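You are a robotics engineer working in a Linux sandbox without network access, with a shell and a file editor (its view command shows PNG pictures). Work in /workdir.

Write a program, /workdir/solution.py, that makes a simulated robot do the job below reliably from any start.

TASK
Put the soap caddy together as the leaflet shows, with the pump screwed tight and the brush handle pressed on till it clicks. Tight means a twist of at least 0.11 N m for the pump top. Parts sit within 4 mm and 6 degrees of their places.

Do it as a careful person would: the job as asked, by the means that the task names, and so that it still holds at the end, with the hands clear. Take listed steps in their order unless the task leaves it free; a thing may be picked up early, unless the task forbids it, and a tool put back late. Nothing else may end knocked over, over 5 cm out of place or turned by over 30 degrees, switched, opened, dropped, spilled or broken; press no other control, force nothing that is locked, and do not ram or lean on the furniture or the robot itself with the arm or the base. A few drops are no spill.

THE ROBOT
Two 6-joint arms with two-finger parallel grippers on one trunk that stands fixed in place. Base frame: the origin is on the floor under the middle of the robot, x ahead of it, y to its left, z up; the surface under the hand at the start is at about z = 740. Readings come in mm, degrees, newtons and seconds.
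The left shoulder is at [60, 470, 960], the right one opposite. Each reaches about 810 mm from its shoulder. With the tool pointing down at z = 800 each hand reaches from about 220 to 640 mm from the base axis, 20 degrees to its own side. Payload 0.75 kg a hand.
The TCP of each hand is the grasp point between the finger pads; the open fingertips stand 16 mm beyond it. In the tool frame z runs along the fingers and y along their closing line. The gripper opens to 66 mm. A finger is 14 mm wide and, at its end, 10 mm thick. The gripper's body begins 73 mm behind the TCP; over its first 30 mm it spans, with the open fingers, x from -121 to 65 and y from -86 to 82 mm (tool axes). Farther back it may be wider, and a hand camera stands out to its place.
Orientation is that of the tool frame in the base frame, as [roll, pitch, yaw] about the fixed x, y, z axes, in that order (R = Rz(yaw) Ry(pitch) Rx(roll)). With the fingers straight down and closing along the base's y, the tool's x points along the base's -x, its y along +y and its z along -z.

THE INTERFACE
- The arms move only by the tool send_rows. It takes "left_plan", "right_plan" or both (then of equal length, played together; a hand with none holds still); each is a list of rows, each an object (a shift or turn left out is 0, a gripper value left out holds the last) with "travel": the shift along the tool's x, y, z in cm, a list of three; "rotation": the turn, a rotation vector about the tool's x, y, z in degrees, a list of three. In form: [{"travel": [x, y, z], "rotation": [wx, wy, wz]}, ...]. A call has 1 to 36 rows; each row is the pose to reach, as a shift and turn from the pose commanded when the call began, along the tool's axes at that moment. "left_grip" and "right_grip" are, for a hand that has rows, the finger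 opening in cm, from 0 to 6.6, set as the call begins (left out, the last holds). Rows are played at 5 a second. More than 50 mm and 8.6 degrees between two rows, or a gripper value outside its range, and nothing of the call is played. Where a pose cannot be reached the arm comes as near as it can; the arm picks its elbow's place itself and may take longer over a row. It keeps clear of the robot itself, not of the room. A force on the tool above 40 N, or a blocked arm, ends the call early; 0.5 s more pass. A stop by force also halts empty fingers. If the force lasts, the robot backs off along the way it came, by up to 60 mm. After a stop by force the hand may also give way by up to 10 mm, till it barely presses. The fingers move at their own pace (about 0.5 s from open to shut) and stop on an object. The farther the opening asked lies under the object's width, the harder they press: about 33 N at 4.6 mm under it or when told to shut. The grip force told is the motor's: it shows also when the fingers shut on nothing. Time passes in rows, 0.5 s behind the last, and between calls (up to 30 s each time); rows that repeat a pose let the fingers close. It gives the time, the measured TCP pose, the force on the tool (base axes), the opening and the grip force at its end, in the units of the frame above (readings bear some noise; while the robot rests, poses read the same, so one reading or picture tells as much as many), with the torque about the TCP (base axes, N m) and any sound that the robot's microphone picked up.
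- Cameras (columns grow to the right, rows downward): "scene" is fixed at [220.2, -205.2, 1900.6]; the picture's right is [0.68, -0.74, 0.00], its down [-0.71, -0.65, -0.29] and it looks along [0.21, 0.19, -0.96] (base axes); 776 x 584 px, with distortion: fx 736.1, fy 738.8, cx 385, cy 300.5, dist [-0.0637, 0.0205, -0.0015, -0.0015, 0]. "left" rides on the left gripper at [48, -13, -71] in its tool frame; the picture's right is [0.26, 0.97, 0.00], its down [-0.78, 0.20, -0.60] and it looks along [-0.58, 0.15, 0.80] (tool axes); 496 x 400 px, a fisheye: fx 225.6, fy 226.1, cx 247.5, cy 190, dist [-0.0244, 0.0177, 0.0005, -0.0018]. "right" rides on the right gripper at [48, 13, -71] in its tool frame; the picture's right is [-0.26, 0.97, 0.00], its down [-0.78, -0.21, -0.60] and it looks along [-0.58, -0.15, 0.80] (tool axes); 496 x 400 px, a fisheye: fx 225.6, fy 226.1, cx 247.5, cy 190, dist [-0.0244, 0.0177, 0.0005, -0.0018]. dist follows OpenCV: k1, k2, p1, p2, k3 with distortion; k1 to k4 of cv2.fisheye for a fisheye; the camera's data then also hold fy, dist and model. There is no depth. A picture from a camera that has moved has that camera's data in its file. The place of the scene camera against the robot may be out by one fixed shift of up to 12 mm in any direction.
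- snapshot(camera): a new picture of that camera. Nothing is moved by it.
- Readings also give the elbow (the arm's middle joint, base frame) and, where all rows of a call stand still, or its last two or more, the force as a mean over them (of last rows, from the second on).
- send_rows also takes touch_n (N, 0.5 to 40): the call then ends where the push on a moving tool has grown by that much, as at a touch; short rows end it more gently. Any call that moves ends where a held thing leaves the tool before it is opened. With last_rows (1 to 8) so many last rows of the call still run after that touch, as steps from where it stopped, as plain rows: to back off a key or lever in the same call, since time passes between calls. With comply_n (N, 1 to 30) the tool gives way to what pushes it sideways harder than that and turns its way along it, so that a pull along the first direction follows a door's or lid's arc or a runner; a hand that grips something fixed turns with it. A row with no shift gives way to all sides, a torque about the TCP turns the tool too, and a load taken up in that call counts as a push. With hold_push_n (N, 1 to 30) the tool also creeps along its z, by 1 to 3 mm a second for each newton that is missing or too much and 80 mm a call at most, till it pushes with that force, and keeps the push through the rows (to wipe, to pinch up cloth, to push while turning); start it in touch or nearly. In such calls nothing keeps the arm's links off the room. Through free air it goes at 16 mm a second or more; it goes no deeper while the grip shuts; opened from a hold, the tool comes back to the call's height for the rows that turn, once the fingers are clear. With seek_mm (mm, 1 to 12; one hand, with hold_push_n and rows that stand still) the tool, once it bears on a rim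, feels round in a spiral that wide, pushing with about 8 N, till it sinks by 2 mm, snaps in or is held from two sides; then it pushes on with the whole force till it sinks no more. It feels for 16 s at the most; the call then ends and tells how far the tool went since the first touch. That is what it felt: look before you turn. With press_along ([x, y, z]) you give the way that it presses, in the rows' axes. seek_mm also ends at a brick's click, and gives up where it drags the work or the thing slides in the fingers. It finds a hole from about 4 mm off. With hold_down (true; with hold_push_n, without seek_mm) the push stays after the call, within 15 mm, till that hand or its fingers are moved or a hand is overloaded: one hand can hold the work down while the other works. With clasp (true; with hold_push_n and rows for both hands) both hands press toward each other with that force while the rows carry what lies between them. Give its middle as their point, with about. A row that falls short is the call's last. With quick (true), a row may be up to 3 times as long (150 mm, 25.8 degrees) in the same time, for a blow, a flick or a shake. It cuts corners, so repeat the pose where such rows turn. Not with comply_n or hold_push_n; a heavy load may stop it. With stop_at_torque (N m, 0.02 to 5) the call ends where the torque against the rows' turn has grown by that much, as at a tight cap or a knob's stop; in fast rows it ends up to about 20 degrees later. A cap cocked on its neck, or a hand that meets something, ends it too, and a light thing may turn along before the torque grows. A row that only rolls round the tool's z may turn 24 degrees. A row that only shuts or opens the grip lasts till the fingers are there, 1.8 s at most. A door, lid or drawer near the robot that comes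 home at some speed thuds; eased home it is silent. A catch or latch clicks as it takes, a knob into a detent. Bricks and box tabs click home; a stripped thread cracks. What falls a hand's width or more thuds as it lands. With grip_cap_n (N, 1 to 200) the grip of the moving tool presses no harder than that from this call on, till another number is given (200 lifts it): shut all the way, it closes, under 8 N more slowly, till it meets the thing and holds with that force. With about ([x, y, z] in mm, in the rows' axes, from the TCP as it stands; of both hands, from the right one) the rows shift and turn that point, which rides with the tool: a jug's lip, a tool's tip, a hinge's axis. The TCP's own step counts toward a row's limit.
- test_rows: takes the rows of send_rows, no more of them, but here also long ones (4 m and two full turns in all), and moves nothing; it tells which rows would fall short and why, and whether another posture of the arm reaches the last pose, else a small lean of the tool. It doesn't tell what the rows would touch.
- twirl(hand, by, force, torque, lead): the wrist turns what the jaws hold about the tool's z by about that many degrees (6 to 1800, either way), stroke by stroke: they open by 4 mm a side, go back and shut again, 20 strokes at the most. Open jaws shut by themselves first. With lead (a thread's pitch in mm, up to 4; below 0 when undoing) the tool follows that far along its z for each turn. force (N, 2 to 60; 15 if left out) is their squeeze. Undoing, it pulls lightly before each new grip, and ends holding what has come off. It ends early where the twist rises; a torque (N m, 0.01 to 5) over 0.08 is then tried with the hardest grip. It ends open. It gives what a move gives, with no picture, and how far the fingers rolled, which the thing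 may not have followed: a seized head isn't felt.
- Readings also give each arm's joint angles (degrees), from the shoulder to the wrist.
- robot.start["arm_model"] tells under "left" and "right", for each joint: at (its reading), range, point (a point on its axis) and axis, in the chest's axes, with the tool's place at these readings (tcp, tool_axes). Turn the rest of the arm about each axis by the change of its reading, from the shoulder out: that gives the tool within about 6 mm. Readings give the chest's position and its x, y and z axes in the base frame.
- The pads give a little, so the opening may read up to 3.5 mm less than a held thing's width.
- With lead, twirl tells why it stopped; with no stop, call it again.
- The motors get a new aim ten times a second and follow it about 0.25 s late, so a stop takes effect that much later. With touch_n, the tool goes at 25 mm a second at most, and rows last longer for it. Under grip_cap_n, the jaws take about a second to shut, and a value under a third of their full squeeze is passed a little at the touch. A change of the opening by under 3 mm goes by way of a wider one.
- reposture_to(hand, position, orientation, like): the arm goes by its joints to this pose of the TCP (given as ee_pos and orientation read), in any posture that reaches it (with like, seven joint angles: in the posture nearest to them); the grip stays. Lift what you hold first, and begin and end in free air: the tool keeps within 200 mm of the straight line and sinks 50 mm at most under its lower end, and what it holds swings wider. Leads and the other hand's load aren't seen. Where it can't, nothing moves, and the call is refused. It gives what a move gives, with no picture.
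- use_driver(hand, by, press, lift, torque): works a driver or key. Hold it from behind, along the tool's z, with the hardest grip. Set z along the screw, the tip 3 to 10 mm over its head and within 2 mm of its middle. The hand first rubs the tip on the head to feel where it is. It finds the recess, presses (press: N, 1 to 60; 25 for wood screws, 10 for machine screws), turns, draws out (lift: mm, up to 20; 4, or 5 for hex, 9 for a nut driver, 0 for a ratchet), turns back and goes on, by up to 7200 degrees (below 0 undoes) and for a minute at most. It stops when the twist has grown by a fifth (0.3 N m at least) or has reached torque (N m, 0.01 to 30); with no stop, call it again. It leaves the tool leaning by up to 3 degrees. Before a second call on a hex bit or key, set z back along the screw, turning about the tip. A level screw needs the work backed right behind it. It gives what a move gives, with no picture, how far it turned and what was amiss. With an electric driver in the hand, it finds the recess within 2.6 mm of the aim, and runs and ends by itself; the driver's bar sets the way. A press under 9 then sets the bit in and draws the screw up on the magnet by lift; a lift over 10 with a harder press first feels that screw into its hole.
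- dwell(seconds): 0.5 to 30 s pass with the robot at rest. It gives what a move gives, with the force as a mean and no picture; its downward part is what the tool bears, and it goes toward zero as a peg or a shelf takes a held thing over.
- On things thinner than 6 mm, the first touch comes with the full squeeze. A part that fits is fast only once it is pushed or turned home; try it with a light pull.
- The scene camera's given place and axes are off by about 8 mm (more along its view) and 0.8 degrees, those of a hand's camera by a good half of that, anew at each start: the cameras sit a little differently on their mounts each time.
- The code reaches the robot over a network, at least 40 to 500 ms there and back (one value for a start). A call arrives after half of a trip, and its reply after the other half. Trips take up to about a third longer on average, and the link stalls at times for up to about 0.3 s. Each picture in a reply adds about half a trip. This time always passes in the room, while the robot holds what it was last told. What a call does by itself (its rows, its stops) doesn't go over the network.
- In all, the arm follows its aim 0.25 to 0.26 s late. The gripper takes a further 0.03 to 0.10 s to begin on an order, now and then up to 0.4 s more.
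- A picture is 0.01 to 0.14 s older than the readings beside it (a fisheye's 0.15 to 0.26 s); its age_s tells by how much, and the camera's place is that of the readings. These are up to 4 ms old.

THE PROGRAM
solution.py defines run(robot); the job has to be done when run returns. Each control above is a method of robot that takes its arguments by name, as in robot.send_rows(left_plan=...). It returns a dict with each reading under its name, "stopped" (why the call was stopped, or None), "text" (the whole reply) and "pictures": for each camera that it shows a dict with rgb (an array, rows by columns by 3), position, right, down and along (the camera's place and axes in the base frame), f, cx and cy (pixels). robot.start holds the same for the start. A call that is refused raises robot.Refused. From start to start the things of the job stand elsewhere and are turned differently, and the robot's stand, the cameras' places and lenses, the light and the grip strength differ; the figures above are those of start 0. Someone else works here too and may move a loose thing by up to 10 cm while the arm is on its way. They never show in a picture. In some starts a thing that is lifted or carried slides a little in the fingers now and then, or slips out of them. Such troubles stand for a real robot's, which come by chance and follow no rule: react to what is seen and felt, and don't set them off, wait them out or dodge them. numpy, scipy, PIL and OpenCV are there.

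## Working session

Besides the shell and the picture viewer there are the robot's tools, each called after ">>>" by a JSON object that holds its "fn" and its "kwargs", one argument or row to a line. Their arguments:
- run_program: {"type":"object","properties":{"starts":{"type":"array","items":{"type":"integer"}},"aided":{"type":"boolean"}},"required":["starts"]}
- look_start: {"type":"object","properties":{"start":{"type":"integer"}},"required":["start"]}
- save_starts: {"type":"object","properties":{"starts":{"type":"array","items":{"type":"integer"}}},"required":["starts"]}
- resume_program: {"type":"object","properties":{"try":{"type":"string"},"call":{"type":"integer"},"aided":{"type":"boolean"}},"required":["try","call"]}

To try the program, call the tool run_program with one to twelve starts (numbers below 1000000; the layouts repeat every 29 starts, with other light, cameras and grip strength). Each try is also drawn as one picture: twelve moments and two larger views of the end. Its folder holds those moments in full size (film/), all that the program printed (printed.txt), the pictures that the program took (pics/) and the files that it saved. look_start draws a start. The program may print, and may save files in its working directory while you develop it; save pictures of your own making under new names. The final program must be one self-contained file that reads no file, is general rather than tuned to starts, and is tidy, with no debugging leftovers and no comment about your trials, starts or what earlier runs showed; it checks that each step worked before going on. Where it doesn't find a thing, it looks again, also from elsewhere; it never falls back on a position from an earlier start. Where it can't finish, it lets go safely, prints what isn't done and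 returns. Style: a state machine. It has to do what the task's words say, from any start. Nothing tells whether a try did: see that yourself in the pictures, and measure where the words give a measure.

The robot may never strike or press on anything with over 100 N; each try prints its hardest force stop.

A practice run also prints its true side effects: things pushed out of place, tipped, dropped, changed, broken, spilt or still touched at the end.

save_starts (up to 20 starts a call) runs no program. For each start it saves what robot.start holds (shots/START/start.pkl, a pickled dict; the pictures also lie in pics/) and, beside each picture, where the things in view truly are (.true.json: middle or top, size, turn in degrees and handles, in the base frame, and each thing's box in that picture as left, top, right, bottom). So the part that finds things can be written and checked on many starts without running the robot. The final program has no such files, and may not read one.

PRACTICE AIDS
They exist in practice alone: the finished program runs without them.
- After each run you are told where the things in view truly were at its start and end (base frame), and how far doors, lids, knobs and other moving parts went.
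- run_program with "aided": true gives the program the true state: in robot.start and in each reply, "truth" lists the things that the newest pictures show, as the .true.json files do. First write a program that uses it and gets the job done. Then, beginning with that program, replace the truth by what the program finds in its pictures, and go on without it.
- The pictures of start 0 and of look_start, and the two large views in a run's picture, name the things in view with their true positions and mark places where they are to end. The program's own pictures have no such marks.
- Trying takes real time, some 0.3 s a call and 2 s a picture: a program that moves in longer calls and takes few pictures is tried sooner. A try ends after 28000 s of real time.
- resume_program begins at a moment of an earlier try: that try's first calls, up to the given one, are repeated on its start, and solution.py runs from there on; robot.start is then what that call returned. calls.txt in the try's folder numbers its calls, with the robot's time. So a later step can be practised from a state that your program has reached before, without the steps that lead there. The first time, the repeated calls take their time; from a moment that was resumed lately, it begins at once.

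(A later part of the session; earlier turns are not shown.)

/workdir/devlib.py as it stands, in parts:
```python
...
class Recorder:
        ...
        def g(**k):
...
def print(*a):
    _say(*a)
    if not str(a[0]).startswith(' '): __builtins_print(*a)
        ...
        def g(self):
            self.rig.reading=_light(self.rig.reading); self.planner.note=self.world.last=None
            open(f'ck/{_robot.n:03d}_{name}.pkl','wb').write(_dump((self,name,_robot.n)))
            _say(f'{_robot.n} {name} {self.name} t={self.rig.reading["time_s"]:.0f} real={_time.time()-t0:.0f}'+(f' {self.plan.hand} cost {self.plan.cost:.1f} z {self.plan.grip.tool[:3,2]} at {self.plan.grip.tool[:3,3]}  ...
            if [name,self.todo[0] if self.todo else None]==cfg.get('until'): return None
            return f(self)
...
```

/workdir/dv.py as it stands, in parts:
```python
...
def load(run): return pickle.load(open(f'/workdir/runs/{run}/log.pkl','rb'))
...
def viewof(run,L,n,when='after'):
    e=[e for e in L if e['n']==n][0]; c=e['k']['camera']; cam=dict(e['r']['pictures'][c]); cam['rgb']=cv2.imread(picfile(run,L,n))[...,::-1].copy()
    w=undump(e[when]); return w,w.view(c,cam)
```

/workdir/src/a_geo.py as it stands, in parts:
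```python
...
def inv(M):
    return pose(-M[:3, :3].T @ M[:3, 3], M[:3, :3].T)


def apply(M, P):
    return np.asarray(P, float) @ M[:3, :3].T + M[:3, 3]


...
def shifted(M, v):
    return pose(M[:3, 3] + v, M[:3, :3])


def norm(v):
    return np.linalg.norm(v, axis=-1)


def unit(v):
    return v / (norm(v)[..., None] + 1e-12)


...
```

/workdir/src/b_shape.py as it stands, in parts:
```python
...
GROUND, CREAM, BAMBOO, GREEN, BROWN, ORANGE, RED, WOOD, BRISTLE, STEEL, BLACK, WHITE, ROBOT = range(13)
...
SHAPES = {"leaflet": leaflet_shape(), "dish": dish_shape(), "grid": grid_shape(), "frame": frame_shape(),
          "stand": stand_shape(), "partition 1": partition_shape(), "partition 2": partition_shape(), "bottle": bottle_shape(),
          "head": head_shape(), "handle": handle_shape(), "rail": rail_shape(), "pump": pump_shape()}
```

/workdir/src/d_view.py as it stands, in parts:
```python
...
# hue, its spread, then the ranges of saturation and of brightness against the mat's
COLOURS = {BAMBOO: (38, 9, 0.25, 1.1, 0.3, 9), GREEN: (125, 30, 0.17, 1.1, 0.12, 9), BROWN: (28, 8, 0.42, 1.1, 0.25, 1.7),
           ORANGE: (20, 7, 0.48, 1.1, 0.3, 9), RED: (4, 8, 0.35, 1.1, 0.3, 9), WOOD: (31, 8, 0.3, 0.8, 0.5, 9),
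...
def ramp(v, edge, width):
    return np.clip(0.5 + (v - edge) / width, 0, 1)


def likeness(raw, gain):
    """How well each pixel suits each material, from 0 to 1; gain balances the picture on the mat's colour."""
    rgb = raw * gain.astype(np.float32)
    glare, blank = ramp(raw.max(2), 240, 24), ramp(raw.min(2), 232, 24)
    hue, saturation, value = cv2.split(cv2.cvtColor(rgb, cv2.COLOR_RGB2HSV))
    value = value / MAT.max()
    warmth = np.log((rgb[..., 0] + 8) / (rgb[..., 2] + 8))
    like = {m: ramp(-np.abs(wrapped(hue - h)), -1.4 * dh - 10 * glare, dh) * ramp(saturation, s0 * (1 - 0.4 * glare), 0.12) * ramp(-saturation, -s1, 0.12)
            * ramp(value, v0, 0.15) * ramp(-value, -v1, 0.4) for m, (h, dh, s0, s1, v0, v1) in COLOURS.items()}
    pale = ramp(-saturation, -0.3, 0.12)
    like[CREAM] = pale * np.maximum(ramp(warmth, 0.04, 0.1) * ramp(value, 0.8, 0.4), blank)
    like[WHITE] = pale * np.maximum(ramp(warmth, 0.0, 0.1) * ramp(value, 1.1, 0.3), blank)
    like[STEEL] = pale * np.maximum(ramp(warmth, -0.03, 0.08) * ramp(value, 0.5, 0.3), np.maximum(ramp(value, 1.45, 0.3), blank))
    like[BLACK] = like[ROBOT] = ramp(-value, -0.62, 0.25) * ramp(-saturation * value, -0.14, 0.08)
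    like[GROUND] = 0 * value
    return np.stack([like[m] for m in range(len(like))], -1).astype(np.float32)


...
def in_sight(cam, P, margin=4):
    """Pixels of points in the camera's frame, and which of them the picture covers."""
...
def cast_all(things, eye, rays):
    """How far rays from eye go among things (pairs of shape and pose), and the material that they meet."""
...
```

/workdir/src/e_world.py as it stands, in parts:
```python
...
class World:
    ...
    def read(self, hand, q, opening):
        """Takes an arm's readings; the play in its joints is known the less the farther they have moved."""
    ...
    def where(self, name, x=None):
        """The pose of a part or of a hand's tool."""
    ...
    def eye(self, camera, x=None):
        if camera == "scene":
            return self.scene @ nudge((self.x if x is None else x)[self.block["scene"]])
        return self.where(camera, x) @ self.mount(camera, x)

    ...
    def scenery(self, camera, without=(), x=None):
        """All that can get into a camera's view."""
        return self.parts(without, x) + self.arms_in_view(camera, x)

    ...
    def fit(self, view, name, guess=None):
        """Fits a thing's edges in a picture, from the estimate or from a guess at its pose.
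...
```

```bash
cd /workdir && cat devlib.py mk.sh dv.py ov.py ov2.py rd.py st.py cs2.py tp.py; ls runs
```

```text
# ======== development harness
import pickle as _pickle, time as _time, os as _os, io as _io, json as _json, traceback as _tb
np.set_printoptions(precision=1,suppress=True,linewidth=200)
_NAME={'bamboo grid':'grid','brush handle':'handle','brush head':'head','caddy frame':'frame','cloth rail':'rail','drip dish':'dish','parts stand':'stand','pump top':'pump','soap bottle':'bottle','bamboo partition':'partition'}
class _P(_pickle.Pickler):
    def persistent_id(s,o):
        if isinstance(o,type) and globals().get(o.__name__) is o and o.__name__!='Rotation': return o.__name__
        if isinstance(o,Recorder): return '_robot'
class _U(_pickle.Unpickler):
    def persistent_load(s,n): return globals().get(n)
def _dump(o): f=_io.BytesIO(); _P(f).dump(o); return f.getvalue()
def _undump(b): return _U(_io.BytesIO(b)).load()
def _light(r):
    r=dict(r); r['pictures']={c:{k:v for k,v in p.items() if k!='rgb'} for c,p in r.get('pictures',{}).items()}; return r
class Recorder:
    def __init__(s,robot):
        s._r=robot; s.start=robot.start; s.Refused=robot.Refused; s.log=[]; s.n=0; s.truth={}; s.spent={}
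    def __getattr__(s,name):
        f=getattr(s._r,name)
        def g(**k):
            s.n+=1
            t=_time.time()
            try: r=f(**k); s.spent[name]=s.spent.get(name,0)+_time.time()-t
            except s.Refused as e:
                s.log.append(dict(n=s.n,name=name,k=k,r=None,err=str(e))); raise
            s.log.append(dict(n=s.n,name=name,k=k,r=_light(r)))
            if name=='snapshot': s.rgb=r['pictures'][k['camera']]['rgb']
            return r
        return g
def _hook(job):
    look=World.look; W=job.world
    def l(self,view,first=()):
        before=_dump(self); t=_time.time(); seen=look(self,view,first); e=next(e for e in _robot.log[::-1] if e['name']=='snapshot' and e['k']['camera']==view.camera)
        e.update(before=before,after=_dump(self),first=first,notes=self.notes)
        _say(f'   look {e["n"]} {view.camera} {_time.time()-t:.1f}s '+' '.join(n.replace('partition ','p') for n in self.notes)); return seen
    World.look=l
def _say(*a):
    with open('trace.txt','a') as f: __builtins_print(*a,file=f)
import builtins as _b
__builtins_print=_b.print
def print(*a):
    _say(*a)
    if not str(a[0]).startswith(' '): __builtins_print(*a)
def run(robot):
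    global _robot
    _robot=Recorder(robot); cfg=_json.load(open('/workdir/dev.json')); t0=_time.time(); _os.makedirs('ck',exist_ok=True)
    if cfg.get('resume'):
        job,state,_robot.n=_undump(open(cfg['resume'],'rb').read()); state=cfg.get('state') or state; job.rig.take(robot.start)
    else: job,state=Job(_robot),cfg.get('state','survey')
    job.todo=cfg.get('todo',job.todo)
    if cfg.get('skip'): job.todo=[n for n in job.todo if n not in cfg['skip']]
    _hook(job)
    def wrap(name):
        f=getattr(Job,name)
        def g(self):
            self.rig.reading=_light(self.rig.reading); self.planner.note=self.world.last=None
            open(f'ck/{_robot.n:03d}_{name}.pkl','wb').write(_dump((self,name,_robot.n)))
            _say(f'{_robot.n} {name} {self.name} t={self.rig.reading["time_s"]:.0f} real={_time.time()-t0:.0f}'+(f' {self.plan.hand} cost {self.plan.cost:.1f} z {self.plan.grip.tool[:3,2]} at {self.plan.grip.tool[:3,3]} to {self.plan.place.holder}' if name=='approach' else ''))
            if [name,self.todo[0] if self.todo else None]==cfg.get('until'): return None
            return f(self)
        g.__name__=name; setattr(Job,name,g)
    for n in STATES: wrap(n)
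    try: job.run(globals()[state](job) if state.startswith('exp') else getattr(job,state))
    except Exception: __builtins_print(_tb.format_exc()[-300:]); _say(_tb.format_exc())
    finally: job.rig.reading=_light(job.rig.reading); job.planner.note=job.world.last=None; open(f'ck/{_robot.n:03d}_zend.pkl','wb').write(_dump((job,'choose',_robot.n))); _pickle.dump(dict(start=_light(robot.start),log=_robot.log),open('log.pkl','wb')); __builtins_print('calls',_robot.n,'real',round(_time.time()-t0),{k:round(v) for k,v in _robot.spent.items()},_time.strftime('%X'))
STATES=[n for n,f in vars(Job).items() if callable(f) and f.__code__.co_argcount==1 and f.__code__.co_firstlineno>=Job.survey.__code__.co_firstlineno and n not in('first_roll','take_collar')]
#!/bin/bash
# usage: mk.sh extra files...   builds solution.py from src
cd /workdir; cat src/[a-z]_*.py | grep -v '^from [a-z]_[a-z]* import \*' > solution.py; for f in "$@"; do cat $f >> solution.py; done; python -m py_compile solution.py
import sys,pickle,json,time
sys.path.insert(0,'/workdir/src')
from b_shape import *
np.set_printoptions(precision=2,suppress=True,linewidth=200)
NAME={'bamboo grid':'grid','brush handle':'handle','brush head':'head','caddy frame':'frame','cloth rail':'rail','drip dish':'dish','parts stand':'stand','pump top':'pump','soap bottle':'bottle','bamboo partition':'partition'}
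def campose(p): return pose(p['position'],Rotation.from_matrix(np.array([p['right'],p['down'],p['along']]).T).as_matrix())
def things(s):
    seen={}
    for c in ['scene','left','right']:
        for t in json.load(open(f'/workdir/shots/{s}/pics/000_{c}.true.json'))['things']:
            if t['name'] in NAME and 'size' in t: seen[(t['name'],tuple(t['centre']))]=t
    return list(seen.values())
def start(s): return pickle.load(open(f'/workdir/shots/{s}/start.pkl','rb'))
from h_job import *
def read_q(r,h):
    q=np.array(r[h+'_joint angles'])[[0,1,3,4,5,6]]*JOINT_SIGN[h]
    p=inverse(h,pose(r[h+'_ee_pos'],Rotation.from_euler('xyz',r[h+'_orientation'],degrees=True).as_matrix()),q)
    return p if p is not None and np.abs(p-q).max()<.5 else q
def feed(w,r):
    for h in HANDS: w.read(h,read_q(r,h),r[h+'_gripper_width'])
def overlay(w,view,names,f=2,crop=None):
    im=cv2.resize(view.cam['rgb'][...,::-1],None,fx=f,fy=f,interpolation=cv2.INTER_CUBIC)
    for n in names:
        e=w.edges(view,n,w.x,3)
        if not e.count: continue
        ok=e.support(np.zeros(6),.6).max(-1)>.25
        for u,m,k in zip((e.uv+.5)*f-.5,e.normal,ok):
            t=np.array([m[1],-m[0]])*1.5; cv2.line(im,tuple(np.round((u-t)*16).astype(int)),tuple(np.round((u+t)*16).astype(int)),(255,255,0) if k else (255,0,255),1,cv2.LINE_AA,4)
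    if crop is not None: im=im[int(crop[1]*f):int(crop[3]*f),int(crop[0]*f):int(crop[2]*f)]
    return im
def tile(ims,nc,out='v/a.png'):
    H=max(i.shape[0] for i in ims); W=max(i.shape[1] for i in ims)
    ims=[cv2.copyMakeBorder(i,0,H-i.shape[0],0,W-i.shape[1],cv2.BORDER_CONSTANT) for i in ims]
    while len(ims)%nc: ims.append(ims[0]*0)
    cv2.imwrite('/workdir/'+out,np.vstack([np.hstack(ims[i:i+nc]) for i in range(0,len(ims),nc)]))
def load(run): return pickle.load(open(f'/workdir/runs/{run}/log.pkl','rb'))
Plan=Leg
def rp(r,h): return pose(r[h+'_ee_pos'],Rotation.from_euler('xyz',r[h+'_orientation'],degrees=True).as_matrix())
SPOTS=[np.array([x,y]) for x in(330,510,690) for y in(-340,-170,0,170,340)]
def truth_err(w,truth):
    o={}
    for t in truth or []:
        n=NAME.get(t['name'])
        if n=='partition' and 'size' in t:
            c=[m for m in('partition 1','partition 2') if m in w.base]
            if c: n=min(c,key=lambda m:norm(apply(w.where(m),SHAPES[m].middle)-t['centre']))
        if n in w.base and 'size' in t: o[n]=apply(w.where(n),SHAPES[n].middle)-t['centre']
    return o
import io
class _U(pickle.Unpickler):
    def persistent_load(s,n): return globals().get(n)
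def undump(b):
    o=_U(io.BytesIO(b)).load()
    for w in (o,getattr(o[0],'world',None) if isinstance(o,tuple) else None):
        if isinstance(w,World) and not hasattr(w,'lost'): w.lost=[]
    return o
def ck(run,n):
    import glob
    f=sorted(glob.glob(f'/workdir/runs/{run}/ck/{n}*'))[-1]
    return undump(open(f,'rb').read())[0]
def picfile(run,L,n):
    import glob
    ns=[e['n'] for e in L if e['name']=='snapshot']; k=ns.index(n)-len(ns)
    return [f for f in sorted(glob.glob(f'/workdir/runs/{run}/pics/*.png')) if '/000_' not in f][k]
def viewof(run,L,n,when='after'):
    e=[e for e in L if e['n']==n][0]; c=e['k']['camera']; cam=dict(e['r']['pictures'][c]); cam['rgb']=cv2.imread(picfile(run,L,n))[...,::-1].copy()
    w=undump(e[when]); return w,w.view(c,cam)
# usage: ov.py run ncol scale n n n ... : overlays after each look
from dv import *
R=sys.argv[1]; nc=int(sys.argv[2]); f=float(sys.argv[3]); L=load(R)['log']; ims=[]
for a in sys.argv[4:]:
    when='before' if a.endswith('b') else 'after'; n=int(a.rstrip('br'))
    w,v=viewof(R,L,n,when)
    im=overlay(w,v,[] if a.endswith('r') else [m for m in w.base if m!='leaflet'],f)
    cv2.putText(im,a,(5,20),0,.7,(255,255,255),2); ims.append(im)
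tile(ims,nc)
# usage: ov2.py ncol scale run:n ... 
from dv import *
nc=int(sys.argv[1]); f=float(sys.argv[2]); ims=[]; LL={}
for a in sys.argv[3:]:
    R,b=a.split(':'); L=LL.setdefault(R,None) or load(R)['log']; LL[R]=L
    w,v=viewof(R,L,int(b.rstrip('br')),'before' if b.endswith('b') else 'after')
    im=overlay(w,v,[] if b.endswith('r') else [m for m in w.known() if m!='leaflet'],f)
    cv2.putText(im,a,(5,20),0,.6,(255,255,255),2); ims.append(im)
tile(ims,nc)
# usage: rd.py run hand from to : readings
from dv import *
R=sys.argv[1]; h=sys.argv[2]; L=load(R)['log']
np.set_printoptions(precision=1)
for e in L:
    if not int(sys.argv[3])<=e['n']<=int(sys.argv[4]) or e['r'] is None: continue
    r=e['r']
    if e['name']!='snapshot':
        rows=e['k'].get(h+'_plan',[])
        print(e['n'],e['name'][:5],len(rows),np.r_[np.array(rows[-1]['travel'])*10,rows[-1]['rotation']] if rows else '',{k:v for k,v in e['k'].items() if 'plan' not in k} or '',r[h+'_ee_pos'],r[h+'_orientation'],'F',r[h+'_wrist_force'],'q',joints_read(r,h),r[h+'_gripper_width'],r['stopped'] or '', [l for l in r['text'].split('\n') if ':' not in l or 'sound' in l or 'heard' in l] or '')
    else:
        t={NAME[t['name']]:t['centre'] for t in r.get('truth',[]) if t['name'] in NAME and 'centre' in t}
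        print(e['n'],e['k']['camera'],{k:t[k] for k in sys.argv[5:] if k in t}, {k:v for k,v in truth_err(undump(e['after']),r.get('truth')).items() if k in sys.argv[5:]} if 'after' in e else '')
# usage: st.py runs... : share of the moved part and of its holder per state
import sys,re,collections
HOLD={'grid':'dish','frame':'dish','p1':'frame','p2':'frame','bottle':'frame','pump':'bottle','head':'frame','handle':'head','rail':'dish'}
D=collections.defaultdict(list)
for r in sys.argv[1:]:
    st=None
    for l in open(r+'/trace.txt'):
        l=l.replace('partition ','p'); w=l.split()
        if not w: continue
        if w[0].isdigit(): st,n,k=w[1],w[2],0
        elif w[0]=='look' and n in HOLD:
            d=dict(re.findall(r'(\w+) (\d\.\d\d|-)',' '.join(w[4:]))); k+=1
            f=lambda x:d.get(x,'-').replace('0.','')
            D[n,st,k].append(f(n)+('/'+f(HOLD[n]) if st in('insert','check') else ''))
for k in sorted(D,key=lambda k:(list(HOLD).index(k[0]),k[1],k[2])):
    if k[2]<=6: print(*k,' '.join(D[k]))
from dv import *
import glob
def unproject(cam,uv):
    if cam['model']=='fisheye':
        K=np.array([[cam['f'],0,cam['cx']],[0,cam['fy'],cam['cy']],[0,0,1.]]); xy=(uv-[cam['cx'],cam['cy']])/[cam['f'],cam['fy']]; td=norm(xy); t=td.copy(); k=cam['dist']
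        for _ in range(8): t=td/(1+t**2*(k[0]+t**2*(k[1]+t**2*(k[2]+t**2*k[3]))))
        return np.c_[unit(xy)*np.sin(t)[:,None],np.cos(t)]
    K=np.array([[cam['f'],0,cam['cx']],[0,cam['fy'],cam['cy']],[0,0,1.]])
    return unit(np.c_[cv2.undistortPoints(uv[:,None].astype(float),K,np.array(cam['dist']))[:,0],np.ones(len(uv))])
if __name__=='__main__':
  out=[]
  for R in sys.argv[1:]:
    L=load(R)['log']
    for e in [e for e in L if 'after' in e][3::2]:
        w,v=viewof(R,L,e['n']); H,W=v.rgb.shape[:2]
        g=np.stack(np.meshgrid(np.arange(0,W,3),np.arange(0,H,3)),-1); uv=g.reshape(-1,2)
        rays=unproject(v.cam,uv); eye=w.eye(v.camera)
        far,what=cast_all(w.scenery(v.camera,['leaflet']),eye[:3,3],rays@eye[:3,:3].T)
        hit=eye[:3,3]+(rays@eye[:3,:3].T)*((740-eye[2,3])/(rays@eye[:3,:3].T)[:,2])[:,None]
        what[(what==0)&~((hit[:,0]>330)&(hit[:,0]<560)&(abs(hit[:,1])<220)&((rays@eye[:3,:3].T)[:,2]<0))]=99
        what[~in_sight(v.cam,rays)[1]]=99
        m=what.reshape(g.shape[:2]).astype(np.uint8); k=np.ones((3,3)); ok=(cv2.erode(m,k)==cv2.dilate(m,k))&(m<99)
        raw=cv2.GaussianBlur(v.rgb,(0,0),.6)[::3,::3]
        for mat in np.unique(m[ok]):
            p=raw[ok&(m==mat)]; p=p[np.random.default_rng(0).permutation(len(p))[:150]]
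            out.append(np.c_[p,np.tile(v.gain,(len(p),1)),np.full(len(p),mat)])
  pickle.dump(np.vstack(out),open('cpix2.pkl','wb'))
from dv import *
LEAF={0:(703,81),1:(615,170),2:(696,145),3:(685,103),4:(690,150),5:(710,92),6:(743,102),7:(701,55),8:(720,100),9:(666,63),10:(709,-39),11:(687,8),12:(731,44),13:(692,-81),14:(707,-65),15:(629,-57),16:(656,3),17:(679,-13),18:(705,50),19:(684,7),20:(739,141),21:(757,-138),22:(653,82),23:(657,2),24:(641,161),25:(608,95),26:(661,94),27:(705,-2),28:(716,36)}
def world(s,rng):
    d=start(s); w=World(d['pictures']['scene'])
    for h in HANDS: w.read(h,PARK[h],66)
    T=things(s)+(things(s+29) if s<11 else []); P=[t for t in T if NAME[t['name']]=='partition']
    w.put('leaflet',pose((*LEAF[s],740),rot_z(-90)),None,[1]*6)
    for t in T:
        n=NAME[t['name']]
        if n=='partition': continue
        M=resting(n,RESTS[n][0][rng.integers(len(RESTS[n][0]))],np.array(t['centre'][:2]),t['yaw'] if n!='pump' else rng.uniform(0,360))
        if n=='pump' and t['centre'][2]>762: M[2,3]+=8
        w.put(n,M,None,[1]*6)
    if 'stand' not in w.base:
        c=np.mean([t['centre'] for t in P],0)[:2]; R=rot_z(P[0]['yaw']); w.put('stand',pose((*(c+27.5*R[:2,0]),740),R),None,[1]*6)
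    for i,sl in enumerate(STAND_SLOTS): w.put(f'partition {i+1}',w.where('stand')@sl,'stand',[1]*6)
    return w
def desc(p,w,n):
    if p is None: return 'NONE'
    M=w.where(n)@p.grip.tool
    return ('H' if p.then else 'D' if p.grip.width==0 else 'T' if p.place.holder is None else '')+f'{p.hand[0]}{p.cost:.1f}/{angle_of(M[:3,2],-UP):.0f}'
def setup(s):
    rng=np.random.default_rng(s); w=world(s,rng); pl=Planner(w)
    c=np.vstack([apply(M,sh.corners)[:,:2] for sh,M in w.parts(['leaflet'])]); pl.area=np.array([c.min(0),c.max(0)]); return rng,w,pl
if __name__=='__main__':
  for s in map(int,sys.argv[1:]):
    rng,w,pl=setup(s); o=[]; t=time.time()
    miss=[n for n in SHAPES if n not in w.base]
    if w.where('pump')[2,3]>770: keep=w.where('pump'); del w.base['pump']
    for n,place in PLACES.items():
        if n not in w.base:
            if n=='pump': w.put(n,resting(n,RESTS[n][0][0],keep[:2,3],rng.uniform(0,360)),None,[1]*6)
            else: o.append(n+' ?'); continue
        if place.holder not in w.base: continue
        p=Moves(pl,n,[]).best(3); o.append(f'{n[:4]} {desc(p,w,n)}')
        if p and not p.then and p.place.holder is None: w.put(n,p.place.seat,None,[1]*6); o[-1]+=' '+desc(Moves(pl,n,[]).best(5),w,n)
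        w.put(n,pl.goal(place),place.holder,[1]*6)
    print(s,' | '.join(o),f'{time.time()-t:.0f}s',miss or '',flush=True)
002_start1
004_start0
005_start0
006_start2
007_start1
007_start3
008_start9
009_start9
010_start9
011_start9
012_start13
013_start13
014_start13
015_start13
016_start13
017_start13
017_start7
017_start8
018_start8
019_start8
020_start8
021_start8
022_start8
023_start8
024_start8
025_start8
026_start8
027_start8
028_start12
028_start3
028_start7
028_start9
```

```bash
cd /workdir && export OMP_NUM_THREADS=1 OPENBLAS_NUM_THREADS=1 && cat > cs3.py <<'E'
from dv import *
D=pickle.load(open('cpix2.pkl','rb'))
names='GROUND CREAM BAMBOO GREEN BROWN ORANGE RED WOOD BRISTLE STEEL BLACK WHITE ROBOT'.split()
raw=D[:,:3].astype(np.float32); g=D[:,3:6].astype(np.float32); m=D[:,6].astype(int)
L=likeness(raw[None],g[None])[0]
v=(raw*g).max(1)/127
print('      '+' '.join(f'{n[:5]:>5}' for n in names[1:]))
for k,n in enumerate(names):
    for lo,hi in((0,.3),(.3,.55),(.55,.85),(.85,9)):
        s=(m==k)&(v>=lo)&(v<hi)
        if s.sum()>30: print(f'{n[:5]:5}',' '.join(f'{x:5.2f}' for x in L[s].mean(0)[1:]),lo,s.sum())
E
python cs3.py; cat runs/028_start7/trace.txt | head -80
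```

```text
      CREAM BAMBO GREEN BROWN ORANG   RED  WOOD BRIST STEEL BLACK WHITE ROBOT
GROUN  0.00  0.03  0.00  0.03  0.01  0.00  0.01  0.03  0.03  0.94  0.00  0.94 0.3 302
GROUN  0.00  0.03  0.00  0.02  0.01  0.00  0.03  0.03  0.03  0.10  0.00  0.10 0.55 2465
GROUN  0.01  0.03  0.00  0.01  0.00  0.00  0.03  0.03  0.04  0.00  0.01  0.00 0.85 17489
CREAM  0.00  0.68  0.02  0.01  0.00  0.00  0.11  0.82  0.25  0.56  0.00  0.56 0.3 356
CREAM  0.24  0.59  0.00  0.01  0.00  0.00  0.24  0.85  0.69  0.04  0.00  0.04 0.55 1208
CREAM  0.91  0.21  0.00  0.00  0.00  0.00  0.04  0.53  0.96  0.00  0.76  0.00 0.85 13528
BAMBO  0.00  0.13  0.00  0.25  0.00  0.00  0.00  0.12  0.00  0.44  0.00  0.44 0 391
BAMBO  0.00  0.94  0.00  0.76  0.04  0.00  0.25  0.93  0.00  0.03  0.00  0.03 0.3 1836
BAMBO  0.00  0.99  0.00  0.82  0.01  0.00  0.95  0.99  0.01  0.00  0.00  0.00 0.55 3100
BAMBO  0.02  0.98  0.00  0.64  0.01  0.00  0.93  0.99  0.02  0.00  0.02  0.00 0.85 11459
GREEN  0.00  0.00  0.65  0.00  0.00  0.00  0.00  0.01  0.00  0.67  0.00  0.67 0 521
GREEN  0.00  0.00  0.78  0.00  0.00  0.00  0.00  0.01  0.03  0.24  0.00  0.24 0.3 3279
GREEN  0.06  0.00  0.93  0.00  0.00  0.00  0.00  0.00  0.24  0.00  0.00  0.00 0.55 7419
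GREEN  0.17  0.00  0.97  0.00  0.00  0.00  0.00  0.00  0.42  0.00  0.06  0.00 0.85 4623
BROWN  0.00  0.78  0.00  0.97  0.69  0.00  0.36  0.84  0.00  0.02  0.00  0.02 0.3 561
BROWN  0.00  0.81  0.00  0.99  0.71  0.00  0.99  0.91  0.00  0.00  0.00  0.00 0.55 2088
BROWN  0.01  0.84  0.00  0.95  0.59  0.00  0.99  0.92  0.01  0.00  0.01  0.00 0.85 2883
ORANG  0.00  0.07  0.00  0.28  0.11  0.02  0.00  0.06  0.00  0.20  0.00  0.20 0 98
ORANG  0.00  0.36  0.00  0.84  0.70  0.07  0.05  0.23  0.00  0.01  0.00  0.01 0.3 572
ORANG  0.01  0.09  0.00  0.78  0.93  0.08  0.32  0.22  0.02  0.00  0.00  0.00 0.55 2181
ORANG  0.01  0.15  0.00  0.87  0.96  0.03  0.45  0.29  0.01  0.00  0.01  0.00 0.85 10505
RED    0.00  0.00  0.00  0.07  0.08  0.06  0.00  0.00  0.00  0.22  0.00  0.22 0 110
RED    0.00  0.00  0.00  0.05  0.30  0.78  0.00  0.01  0.06  0.09  0.00  0.09 0.3 305
RED    0.00  0.00  0.00  0.00  0.04  0.97  0.00  0.01  0.02  0.02  0.00  0.02 0.55 1020
RED    0.01  0.00  0.00  0.00  0.11  0.99  0.00  0.00  0.01  0.00  0.01  0.00 0.85 5315
WOOD   0.00  0.08  0.00  0.22  0.05  0.00  0.00  0.08  0.00  0.68  0.00  0.68 0 222
WOOD   0.00  0.85  0.00  0.84  0.31  0.00  0.18  0.90  0.00  0.01  0.00  0.01 0.3 556
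WOOD   0.00  0.90  0.00  0.96  0.42  0.00  0.99  0.95  0.00  0.00  0.00  0.00 0.55 474
WOOD   0.09  0.86  0.00  0.78  0.34  0.00  0.92  0.92  0.09  0.00  0.09  0.00 0.85 4131
BRIST  0.00  0.97  0.00  0.39  0.00  0.00  0.24  0.97  0.00  0.01  0.00  0.01 0.3 230
BRIST  0.00  1.00  0.00  0.27  0.00  0.00  0.82  1.00  0.00  0.00  0.00  0.00 0.55 339
STEEL  0.00  0.03  0.00  0.01  0.00  0.00  0.01  0.08  0.25  0.97  0.00  0.97 0.3 377
STEEL  0.14  0.08  0.00  0.05  0.02  0.00  0.09  0.09  0.84  0.29  0.00  0.29 0.55 175
STEEL  0.74  0.01  0.00  0.00  0.00  0.00  0.01  0.02  0.97  0.00  0.73  0.00 0.85 568
BLACK  0.00  0.00  0.00  0.00  0.00  0.00  0.00  0.00  0.00  1.00  0.00  1.00 0 1829
BLACK  0.00  0.00  0.00  0.00  0.00  0.00  0.00  0.01  0.21  0.98  0.00  0.98 0.3 1853
BLACK  0.04  0.00  0.00  0.00  0.00  0.00  0.00  0.00  0.81  0.39  0.00  0.39 0.55 539
BLACK  0.14  0.00  0.00  0.00  0.00  0.00  0.00  0.00  0.81  0.00  0.24  0.00 0.85 286
WHITE  0.00  0.08  0.00  0.00  0.00  0.00  0.00  0.32  0.32  0.95  0.00  0.95 0.3 39
WHITE  0.32  0.01  0.00  0.00  0.00  0.00  0.00  0.16  0.96  0.16  0.00  0.16 0.55 86
WHITE  0.93  0.06  0.00  0.00  0.00  0.00  0.02  0.14  1.00  0.00  0.87  0.00 0.85 661
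ROBOT  0.00  0.01  0.00  0.00  0.00  0.00  0.00  0.03  0.00  1.00  0.00  1.00 0 10482
ROBOT  0.00  0.04  0.00  0.01  0.00  0.00  0.00  0.09  0.15  0.97  0.00  0.97 0.3 8697
ROBOT  0.08  0.03  0.01  0.03  0.02  0.00  0.03  0.05  0.76  0.35  0.00  0.35 0.55 1810
ROBOT  0.67  0.09  0.00  0.04  0.01  0.00  0.07  0.13  0.80  0.00  0.60  0.00 0.85 1961
0 survey None t=0 real=0
3 calibrate None t=8 real=66
   look 5 left 1.2s dish 0.97/2 frame 0.93/3 rail 0.98/0 grid 0.87/0 bottle 0.78/0 stand 0.84/0
   look 7 left 2.8s frame 0.92/1 dish 0.91/1 grid 0.90/1 rail 0.98/2 stand 0.91/0 p2 0.90/0 p1 0.85/0
   look 9 left 1.4s dish 0.96/1 frame 0.96/0 grid 0.76/0 rail 0.96/1 stand 0.87/1 bottle 0.90/4 pump 0.65/0
   look 12 right 1.1s dish 0.90/4 stand 0.90/7 pump 0.78/6 bottle 0.80/4 head 0.89/0
   look 14 right 1.0s stand 0.86/0 grid 0.97/1 pump 0.79/1 head 0.89/1 bottle 0.83/1 frame 0.87/1 handle 0.98/0
   look 16 right 1.5s dish 0.91/1 frame 0.94/1 pump 0.82/1 grid 0.85/1 rail 0.97/2 stand 0.91/1 head 0.96/0
17 choose None t=86 real=124
17 approach grid t=86 real=125 left cost 2.6 z [-0.3  0.  -1. ] at [ 3.7  0.  18.1] to dish
   look 19 left 0.9s grid 1.00/0 dish 0.75/1 rail 0.90/1 handle 0.99/2 frame 0.91/2
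   look 21 left 0.9s grid 1.00/0 dish 0.69/1 handle 0.97/2 rail 0.84/1 frame 1.00/1
21 grip grid t=96 real=136
    arrive [-1.2 -0.2 -0.6] [-1.4  0.4  0.   1.9  1.4 -1.3]
    arrive [-0.1  1.2 -1.1] [ 1.2  1.7 -1.5 -0.7  3.1  1.4]
    arrive [0.2 0.6 0.4] [ 1.1 -0.2 -0.3 -1.5  1.5  3.6]
  at grip [ 0.5  0.   0.3 -0.1  0.1  0.2] tip 742.1332501288492 [-4.   2.7  1.1]
  width 57.2 of 57.8 [ 1.  -1.1  1.   0.1  0.1  0.2] 33.3
26 lift grid t=108 real=143
   look 28 left 0.9s grid 0.95/0 dish 0.77/1 rail 0.94/0 handle 0.97/0 frame 0.97/0
  slid [ 1.3  0.   0.4  0.2 -0.   0.3]
28 carry grid t=110 real=146
29 watch grid t=120 real=153
30 insert grid t=135 real=175
   look 31 left 1.0s dish 0.95/1 grid 0.89/0 head 0.65/1 bottle 0.89/6 pump 0.74/2
   look 32 right 1.4s dish 0.61/2 grid 0.89/0 frame 0.86/3 bottle 0.64/6 handle 0.96/7 head 0.89/2 rail 0.87/1
  arrived [-2.  -2.5 27.4 -0.6  0.1  0. ]
    arrive [ 0.9 -0.7 -0.8] [ 0.5  0.8 -0.4 -0.3 -3.1  2.4]
   look 34 left 0.9s dish 0.94/0 grid 0.85/1 head 0.69/0 bottle 0.88/2 pump 0.75/0
   look 35 right 1.2s dish 0.61/0 grid 0.86/0 frame 0.89/0 bottle 0.67/3 handle 0.96/1 head 0.91/0
  hover [ 0.9  0.8 21.3 -0.  -0.2 -0.2] [0.3 0.3 0.2 0.3 0.1 0.2]
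    arrive [-0.7  0.4 -0.6] [ 1.2  1.3 -1.2 -3.8  2.3  0.5]
    arrive [ 0.1 -0.9  0.8] [ 0.2  2.4 -6.3 -1.9  5.1  1.8]
    arrive [-0.1  1.3  0.2] [ 1.4 -1.6  2.7 -1.7  0.   1.4]
    arrive [0.4 0.4 0.7] [ 0.5 -3.2  4.5  0.2 -3.7 -0.7]
  settled [-0.4  0.4 20.7  0.2 -0.2  0.1]
  entered [ 0.6  1.5 16.   0.  -0.2 -0.1]
    arrive [ 0.9 -0.4  0.5] [ 0.4  2.7 -6.1  0.4  4.3  1.4]
   look 42 left 0.9s dish 0.93/0 grid 0.81/0 head 0.69/0 bottle 0.88/1 pump 0.71/0
   look 43 right 1.4s dish 0.62/0 grid 0.86/0 frame 0.86/1 bottle 0.67/2 handle 0.97/1 head 0.91/0
  hover [ 0.2  1.  22.5 -0.1  0.1 -0.1] [0.3 0.3 0.2 0.2 0.1 0.2]
    arrive [-1.   0.2 -1.6] [-0.4  1.7  0.1 -0.9  0.3 -0.2]
    arrive [-0.1  0.1  0.2] [ 0.5 -2.7  4.5 -1.3 -4.1 -0.1]
  settled [-0.1 -0.1 20.2  0.  -0.3  0. ]
  entered [-0.3  0.5 11.7 -0.   0.1  0. ]
  down [-1.1 -0.4 -0.  -0.1  0.2  0. ] [-2.1  4.5  2.1] {"left joints allow a turn about the tool's z of"}
  pressed [-0.6  0.2  1.1 -0.1  0.2  0.1] [0.  0.4 0.5] []
   look 49 left 0.7s dish 0.94/0 grid 0.58/0 head 0.71/0 bottle 0.88/1
   look 50 right 1.0s dish 0.70/1 grid 0.79/0 frame 0.89/0 bottle 0.73/0 handle 0.97/2 head 0.91/1
  seen [-0.7  0.4  1.1  0.  -0.1  0.2]
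50 release grid t=171 real=224
53 check grid t=179 real=229
   look 54 left 0.9s dish 0.98/0 grid 0.63/1 bottle 0.87/2 pump 0.64/0 head 0.64/1
   look 55 right 1.7s dish 0.72/0 grid 0.75/6 frame 0.89/1 bottle 0.70/1 head 0.89/0 handle 0.96/0 rail 0.92/1
  placed grid [-0.4  0.1  1.8  0.2 -1.2 -0.2]
55 choose grid t=179 real=235
55 approach frame t=179 real=235 left cost 1.5 z [-0.3  0.  -1. ] at [ 1.2  0.  46.3] to dish
   look 57 left 0.7s frame 0.96/1 dish 0.70/0 p1 0.81/0
   look 59 left 1.0s frame 0.94/0 dish 0.63/0 p1 0.86/0 handle 0.92/2 stand 0.87/1
59 grip frame t=193 real=250
    arrive [-1.7 -1.6 -0.2] [-2.8 -2.7  5.3  2.2 -2.9  1.8]
    arrive [-1.  -1.6  0.2] [-0.8 -1.9  3.8 -3.5 -2.5  0.3]
    arrive [-1.3 -0.7 -1.4] [-0.6 -1.7  6.2 -1.6 -4.5  2.3]
  at grip [-2.5  1.5 -1.4 -0.5 -0.2 -0.2] tip 772.0066062983751 [-3.9  1.8  1.5]
  width 57.6 of 57.8 [-2.6  1.4 -0.9 -0.4 -0.3 -0.2] 32.9
64 lift frame t=206 real=265
   look 66 left 0.8s frame 0.90/0 dish 0.64/0 p1 0.86/0
  slid [  2.    0.3  -2.1  -0.4  -0.5 179.7]
66 carry frame t=208 real=270
67 watch frame t=215 real=281
68 insert frame t=221 real=292
   look 69 left 0.9s frame 0.81/4 dish 0.73/0 grid 0.47/2 handle 0.97/2 bottle 0.90/2
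   look 70 right 1.0s dish 0.84/1 frame 0.91/8 handle 1.00/4 bottle 0.76/6 rail 0.94/0
  arrived [-0.7 -2.7 15.9  0.5  0.1 -0.5]
    arrive [-0.5  0.6 -0. ] [-0.5 -0.9  1.4  1.6 -0.  -0.9]
   look 72 left 1.0s frame 0.76/0 dish 0.73/0 grid 0.46/6 handle 0.96/1 bottle 0.86/1
   look 73 right 1.1s dish 0.82/0 frame 0.91/1 handle 1.00/0 bottle 0.76/1 rail 0.95/0
  hover [-0.4 -0.3 14.1  0.2  0.1 -0. ] [0.3 0.3 0.2 0.2 0.1 0.2]
    arrive [-0.1  0.1  0.1] [ 0.8  0.4 -0.8 -1.8  1.7 -0.2]
  settled [-0.2 -0.1 12.1 -0.2 -0.   0.2]
```

```bash
cd /workdir && export OMP_NUM_THREADS=1 OPENBLAS_NUM_THREADS=1 && python - <<'E'
s=open('src/d_view.py').read()
a=s.index('COLOURS = '); b=s.index('MAT = ')
s=s[:a]+'''COLOURS = {BAMBOO: (38, 9, 0.25, 1.1, 0.08, 9), GREEN: (115, 34, 0.17, 1.1, 0.08, 9), BROWN: (28, 8, 0.42, 1.1, 0.15, 1.7),
           ORANGE: (21, 7.5, 0.48, 1.1, 0.08, 9), RED: (5, 8, 0.35, 1.1, 0.08, 9), WOOD: (32, 8, 0.3, 0.9, 0.08, 9),
           BRISTLE: (42, 14, 0.2, 0.8, 0.2, 9)}
'''+s[b:]
s=s.replace('''    like[CREAM] = pale * np.maximum(ramp(warmth, 0.04, 0.1) * ramp(value, 0.8, 0.4), blank)
    like[WHITE] = pale * np.maximum(ramp(warmth, 0.0, 0.1) * ramp(value, 1.1, 0.3), blank)
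    like[STEEL] = pale * np.maximum(ramp(warmth, -0.03, 0.08) * ramp(value, 0.5, 0.3), np.maximum(ramp(value, 1.45, 0.3), blank))
    like[BLACK] = like[ROBOT] = ramp(-value, -0.62, 0.25) * ramp(-saturation * value, -0.14, 0.08)
''','''    shaded = ramp(warmth, 0.1, 0.08) * ramp(-saturation, -0.42, 0.1) * ramp(-np.abs(hue - 40), -16, 10) * ramp(value, 0.38, 0.15) * ramp(-value, -1, 0.3)
    like[CREAM] = np.maximum(pale * np.maximum(ramp(warmth, 0.04, 0.1) * ramp(value, 0.8, 0.4), blank), shaded)
    like[WHITE] = np.maximum(pale * np.maximum(ramp(warmth, 0.0, 0.1) * ramp(value, 1.1, 0.3), blank), shaded)
    like[STEEL] = pale * np.maximum(ramp(warmth, -0.03, 0.08) * ramp(value, 0.35, 0.3), np.maximum(ramp(value, 1.45, 0.3), blank))
    like[BLACK] = like[ROBOT] = ramp(-value, -0.62, 0.25) * ramp(-saturation * np.maximum(value, 0.3), -0.14, 0.08)
''')
open('src/d_view.py','w').write(s)
E
python cs3.py
```

```text
      CREAM BAMBO GREEN BROWN ORANG   RED  WOOD BRIST STEEL BLACK WHITE ROBOT
GROUN  0.02  0.03  0.00  0.03  0.02  0.00  0.03  0.03  0.07  0.94  0.02  0.94 0.3 302
GROUN  0.01  0.03  0.00  0.02  0.01  0.00  0.03  0.03  0.03  0.10  0.01  0.10 0.55 2465
GROUN  0.01  0.03  0.00  0.01  0.00  0.00  0.03  0.03  0.04  0.00  0.01  0.00 0.85 17489
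CREAM  0.75  0.71  0.02  0.01  0.00  0.00  0.34  0.85  0.52  0.56  0.75  0.56 0.3 356
CREAM  0.97  0.59  0.01  0.01  0.00  0.00  0.26  0.85  0.71  0.04  0.96  0.04 0.55 1208
CREAM  0.93  0.21  0.00  0.00  0.00  0.00  0.05  0.53  0.96  0.00  0.84  0.00 0.85 13528
BAMBO  0.00  0.89  0.00  0.60  0.08  0.00  0.84  0.49  0.01  0.15  0.00  0.15 0 391
BAMBO  0.03  0.97  0.00  0.76  0.07  0.00  0.96  0.97  0.01  0.03  0.03  0.03 0.3 1836
BAMBO  0.03  0.99  0.00  0.82  0.06  0.00  0.97  0.99  0.01  0.00  0.03  0.00 0.55 3100
BAMBO  0.02  0.98  0.00  0.64  0.04  0.00  0.95  0.99  0.02  0.00  0.02  0.00 0.85 11459
GREEN  0.00  0.01  0.88  0.00  0.00  0.00  0.00  0.03  0.01  0.38  0.00  0.38 0 521
GREEN  0.01  0.00  0.94  0.00  0.00  0.00  0.00  0.01  0.08  0.24  0.01  0.24 0.3 3279
GREEN  0.06  0.00  0.99  0.00  0.00  0.00  0.00  0.00  0.24  0.00  0.00  0.00 0.55 7419
GREEN  0.17  0.00  0.99  0.00  0.00  0.00  0.00  0.00  0.42  0.00  0.06  0.00 0.85 4623
BROWN  0.01  0.79  0.00  0.97  0.88  0.00  0.97  0.85  0.01  0.02  0.01  0.02 0.3 561
BROWN  0.00  0.81  0.00  0.99  0.89  0.00  1.00  0.91  0.00  0.00  0.00  0.00 0.55 2088
BROWN  0.01  0.84  0.00  0.95  0.77  0.00  0.99  0.92  0.01  0.00  0.01  0.00 0.85 2883
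ORANG  0.00  0.51  0.00  0.48  0.50  0.24  0.45  0.29  0.00  0.01  0.00  0.01 0 98
ORANG  0.01  0.38  0.00  0.84  0.81  0.11  0.44  0.25  0.00  0.01  0.01  0.01 0.3 572
ORANG  0.01  0.09  0.00  0.78  0.94  0.14  0.32  0.22  0.02  0.00  0.01  0.00 0.55 2181
ORANG  0.01  0.15  0.00  0.87  0.96  0.06  0.54  0.29  0.01  0.00  0.01  0.00 0.85 10505
RED    0.00  0.00  0.00  0.17  0.76  0.73  0.03  0.01  0.00  0.00  0.00  0.00 0 110
RED    0.10  0.00  0.00  0.05  0.31  0.83  0.01  0.01  0.11  0.09  0.10  0.09 0.3 305
RED    0.02  0.00  0.00  0.00  0.04  0.97  0.00  0.01  0.03  0.02  0.02  0.02 0.55 1020
RED    0.01  0.00  0.00  0.00  0.10  0.99  0.00  0.00  0.01  0.00  0.01  0.00 0.85 5315
WOOD   0.00  0.76  0.00  0.68  0.74  0.00  0.89  0.46  0.00  0.05  0.00  0.05 0 222
WOOD   0.00  0.91  0.01  0.85  0.50  0.00  0.92  0.96  0.00  0.01  0.00  0.01 0.3 556
WOOD   0.03  0.90  0.00  0.96  0.59  0.00  1.00  0.95  0.00  0.00  0.03  0.00 0.55 474
WOOD   0.09  0.86  0.00  0.78  0.49  0.00  0.92  0.92  0.09  0.00  0.09  0.00 0.85 4131
BRIST  0.13  1.00  0.00  0.39  0.00  0.00  0.88  1.00  0.00  0.01  0.13  0.01 0.3 230
BRIST  0.44  1.00  0.00  0.27  0.00  0.00  0.91  1.00  0.00  0.00  0.44  0.00 0.55 339
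STEEL  0.34  0.03  0.00  0.01  0.00  0.00  0.02  0.08  0.71  0.97  0.34  0.97 0.3 377
STEEL  0.30  0.08  0.00  0.05  0.03  0.00  0.09  0.09  0.91  0.29  0.23  0.29 0.55 175
STEEL  0.74  0.01  0.00  0.00  0.00  0.00  0.01  0.02  0.97  0.00  0.74  0.00 0.85 568
BLACK  0.00  0.03  0.00  0.01  0.01  0.01  0.03  0.03  0.07  0.95  0.00  0.95 0 1829
BLACK  0.07  0.00  0.00  0.00  0.00  0.00  0.00  0.01  0.65  0.98  0.07  0.98 0.3 1853
BLACK  0.08  0.00  0.00  0.00  0.00  0.00  0.00  0.00  0.92  0.39  0.04  0.39 0.55 539
BLACK  0.14  0.00  0.00  0.00  0.00  0.00  0.00  0.00  0.81  0.00  0.25  0.00 0.85 286
WHITE  0.65  0.08  0.00  0.00  0.00  0.00  0.00  0.33  0.78  0.95  0.65  0.95 0.3 39
WHITE  0.80  0.01  0.00  0.00  0.00  0.00  0.00  0.16  1.00  0.16  0.78  0.16 0.55 86
WHITE  0.94  0.06  0.00  0.00  0.00  0.00  0.02  0.14  1.00  0.00  0.92  0.00 0.85 661
ROBOT  0.00  0.10  0.01  0.00  0.00  0.00  0.04  0.13  0.10  0.99  0.00  0.99 0 10482
ROBOT  0.15  0.05  0.00  0.01  0.00  0.00  0.03  0.11  0.59  0.97  0.15  0.97 0.3 8697
ROBOT  0.20  0.03  0.01  0.03  0.02  0.00  0.03  0.05  0.84  0.35  0.16  0.35 0.55 1810
ROBOT  0.67  0.09  0.01  0.04  0.01  0.00  0.07  0.13  0.80  0.00  0.63  0.00 0.85 1961
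```

```bash
cd /workdir && export OMP_NUM_THREADS=1 OPENBLAS_NUM_THREADS=1 && cat > vd.py <<'E'
from dv import *
import copy
def stats(w,v,n):
    share,length,x,P=w.fit(v,n)
    if length<40: return None
    e,mv,strain=w.last
    miss=e.offset-(mv@e.rates.T)[:,None]
    out=[share,length]
    pxmm=np.sqrt(np.maximum(e.noise**2-.09,0))/.12
    for tol,sat in((.35,.4),(.35,.25),(.5,.25)):
        s=(e.score*np.exp(-.5*(miss/np.hypot(.75,tol*pxmm)[:,None])**2)).max(-1)
        out.append(np.minimum(s/sat,1)@e.telling/e.telling.sum())
    # colour share
    M=w.where(n,x); sk=SHAPES[n].skin; pts=apply(M,sk[:,:3]); eye=w.eye(v.camera,x)
    uv,seen=in_sight(v.cam,apply(inv(eye),pts))
    far,what=cast_all(w.scenery(v.camera,x=x),eye[:3,3],unit(pts-eye[:3,3]))
    own,mat=cast_all([(SHAPES[n],M)],eye[:3,3],unit(pts-eye[:3,3]))
    seen&=(own<=far+.01)&np.isfinite(own)
    c,r=np.rint(uv[seen]).astype(int).T
    out+= [v.like[r,c,mat[seen]].mean() if seen.any() else 0,seen.sum()]
    return out
rows=[]; rng=np.random.default_rng(0)
for R in sys.argv[2:]:
    L=load(R)['log']
    for e in [e for e in L if 'after' in e and e['first']]:
        w,v=viewof(R,L,e['n'])
        for n in e['first']:
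            if n is None: continue
            s=stats(w,v,n)
            if s: rows.append((R,e['n'],v.camera,n,0,*s))
            if s:
                b=w.base[n].copy(); d=unit(rng.normal(size=3))*rng.uniform(8,30); w.base[n]=shifted(b,d)
                s=stats(w,v,n); w.base[n]=b
                if s: rows.append((R,e['n'],v.camera,n,norm(d),*s))
pickle.dump(rows,open(sys.argv[1],'wb'))
E
(python vd.py vd1.pkl 028_start9 028_start7 018_start8 & python vd.py vd2.pkl 028_start12 020_start8 026_start8 027_start8; wait) 2>&1 | tail -5; cat > vd2.py <<'E'
import pickle,numpy as np
R=pickle.load(open('vd1.pkl','rb'))+pickle.load(open('vd2.pkl','rb'))
np.set_printoptions(precision=2,suppress=True,linewidth=200)
for n in sorted({r[3] for r in R}):
    g=np.array([r[5:] for r in R if r[3]==n and r[4]==0]); b=np.array([r[5:] for r in R if r[3]==n and r[4]>0])
    print(n,len(g),len(b))
    for k,t in((0,'share'),(2,'.35/.4'),(3,'.35/.25'),(4,'.5/.25'),(5,'colour')): print('   ',f'{t:8}',np.percentile(g[:,k],[0,5,20,50]),np.percentile(b[:,k],[50,80,95,100]))
E
python vd2.py
```

```text
bottle 61 60
    share    [0.29 0.39 0.6  0.69] [0.16 0.23 0.31 0.45]
    .35/.4   [0.36 0.46 0.63 0.74] [0.18 0.25 0.33 0.48]
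    .35/.25  [0.49 0.55 0.75 0.83] [0.25 0.33 0.44 0.59]
    .5/.25   [0.54 0.59 0.79 0.87] [0.28 0.36 0.5  0.62]
    colour   [0.61 0.67 0.76 0.86] [0.57 0.74 0.85 1.  ]
dish 72 71
    share    [0.45 0.61 0.76 0.82] [0.25 0.43 0.63 0.75]
    .35/.4   [0.48 0.62 0.78 0.84] [0.27 0.45 0.64 0.77]
    .35/.25  [0.6  0.72 0.83 0.9 ] [0.35 0.55 0.72 0.92]
    .5/.25   [0.64 0.74 0.85 0.92] [0.38 0.56 0.74 0.94]
    colour   [0.61 0.7  0.79 0.88] [0.6  0.77 0.89 0.99]
frame 123 123
    share    [0.59 0.75 0.79 0.86] [0.16 0.27 0.46 0.56]
    .35/.4   [0.6  0.76 0.81 0.88] [0.18 0.3  0.48 0.58]
    .35/.25  [0.7  0.82 0.87 0.92] [0.24 0.41 0.54 0.67]
    .5/.25   [0.73 0.84 0.88 0.94] [0.27 0.44 0.58 0.69]
    colour   [0.57 0.82 0.9  0.93] [0.67 0.83 0.93 0.97]
grid 55 52
    share    [0.61 0.76 0.82 0.91] [0.2  0.46 0.74 0.78]
    .35/.4   [0.62 0.78 0.84 0.92] [0.25 0.47 0.75 0.85]
    .35/.25  [0.74 0.81 0.92 0.97] [0.33 0.55 0.79 0.93]
    .5/.25   [0.75 0.82 0.93 0.97] [0.36 0.56 0.79 0.96]
    colour   [0.35 0.46 0.91 0.99] [0.76 0.87 0.98 1.  ]
partition 1 38 38
    share    [0.27 0.72 0.83 0.89] [0.15 0.24 0.38 0.44]
    .35/.4   [0.31 0.74 0.86 0.9 ] [0.17 0.29 0.41 0.46]
    .35/.25  [0.39 0.83 0.92 0.95] [0.25 0.39 0.49 0.53]
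    .5/.25   [0.43 0.85 0.92 0.96] [0.28 0.4  0.52 0.61]
    colour   [0.93 0.95 0.97 0.99] [0.66 0.79 0.92 1.  ]
partition 2 35 34
    share    [0.39 0.67 0.78 0.87] [0.22 0.34 0.47 0.76]
    .35/.4   [0.44 0.7  0.81 0.89] [0.23 0.4  0.52 0.8 ]
    .35/.25  [0.54 0.81 0.89 0.94] [0.31 0.47 0.6  0.88]
    .5/.25   [0.58 0.82 0.9  0.94] [0.34 0.51 0.63 0.91]
    colour   [0.89 0.92 0.96 0.98] [0.67 0.85 0.98 1.  ]
pump 48 48
    share    [0.44 0.54 0.64 0.75] [0.24 0.33 0.43 0.61]
    .35/.4   [0.5  0.57 0.7  0.8 ] [0.28 0.39 0.51 0.65]
    .35/.25  [0.58 0.67 0.79 0.87] [0.36 0.5  0.61 0.77]
    .5/.25   [0.64 0.69 0.81 0.9 ] [0.4  0.54 0.66 0.81]
    colour   [0.39 0.65 0.77 0.86] [0.57 0.76 0.86 0.9 ]
rail 17 17
    share    [0.8  0.81 0.85 0.93] [0.24 0.34 0.48 0.53]
    .35/.4   [0.84 0.84 0.88 0.94] [0.25 0.36 0.51 0.58]
    .35/.25  [0.91 0.92 0.93 0.95] [0.3  0.48 0.59 0.64]
    .5/.25   [0.92 0.93 0.94 0.96] [0.31 0.53 0.62 0.66]
    colour   [0.83 0.85 0.86 0.93] [0.5  0.64 0.76 0.85]
```

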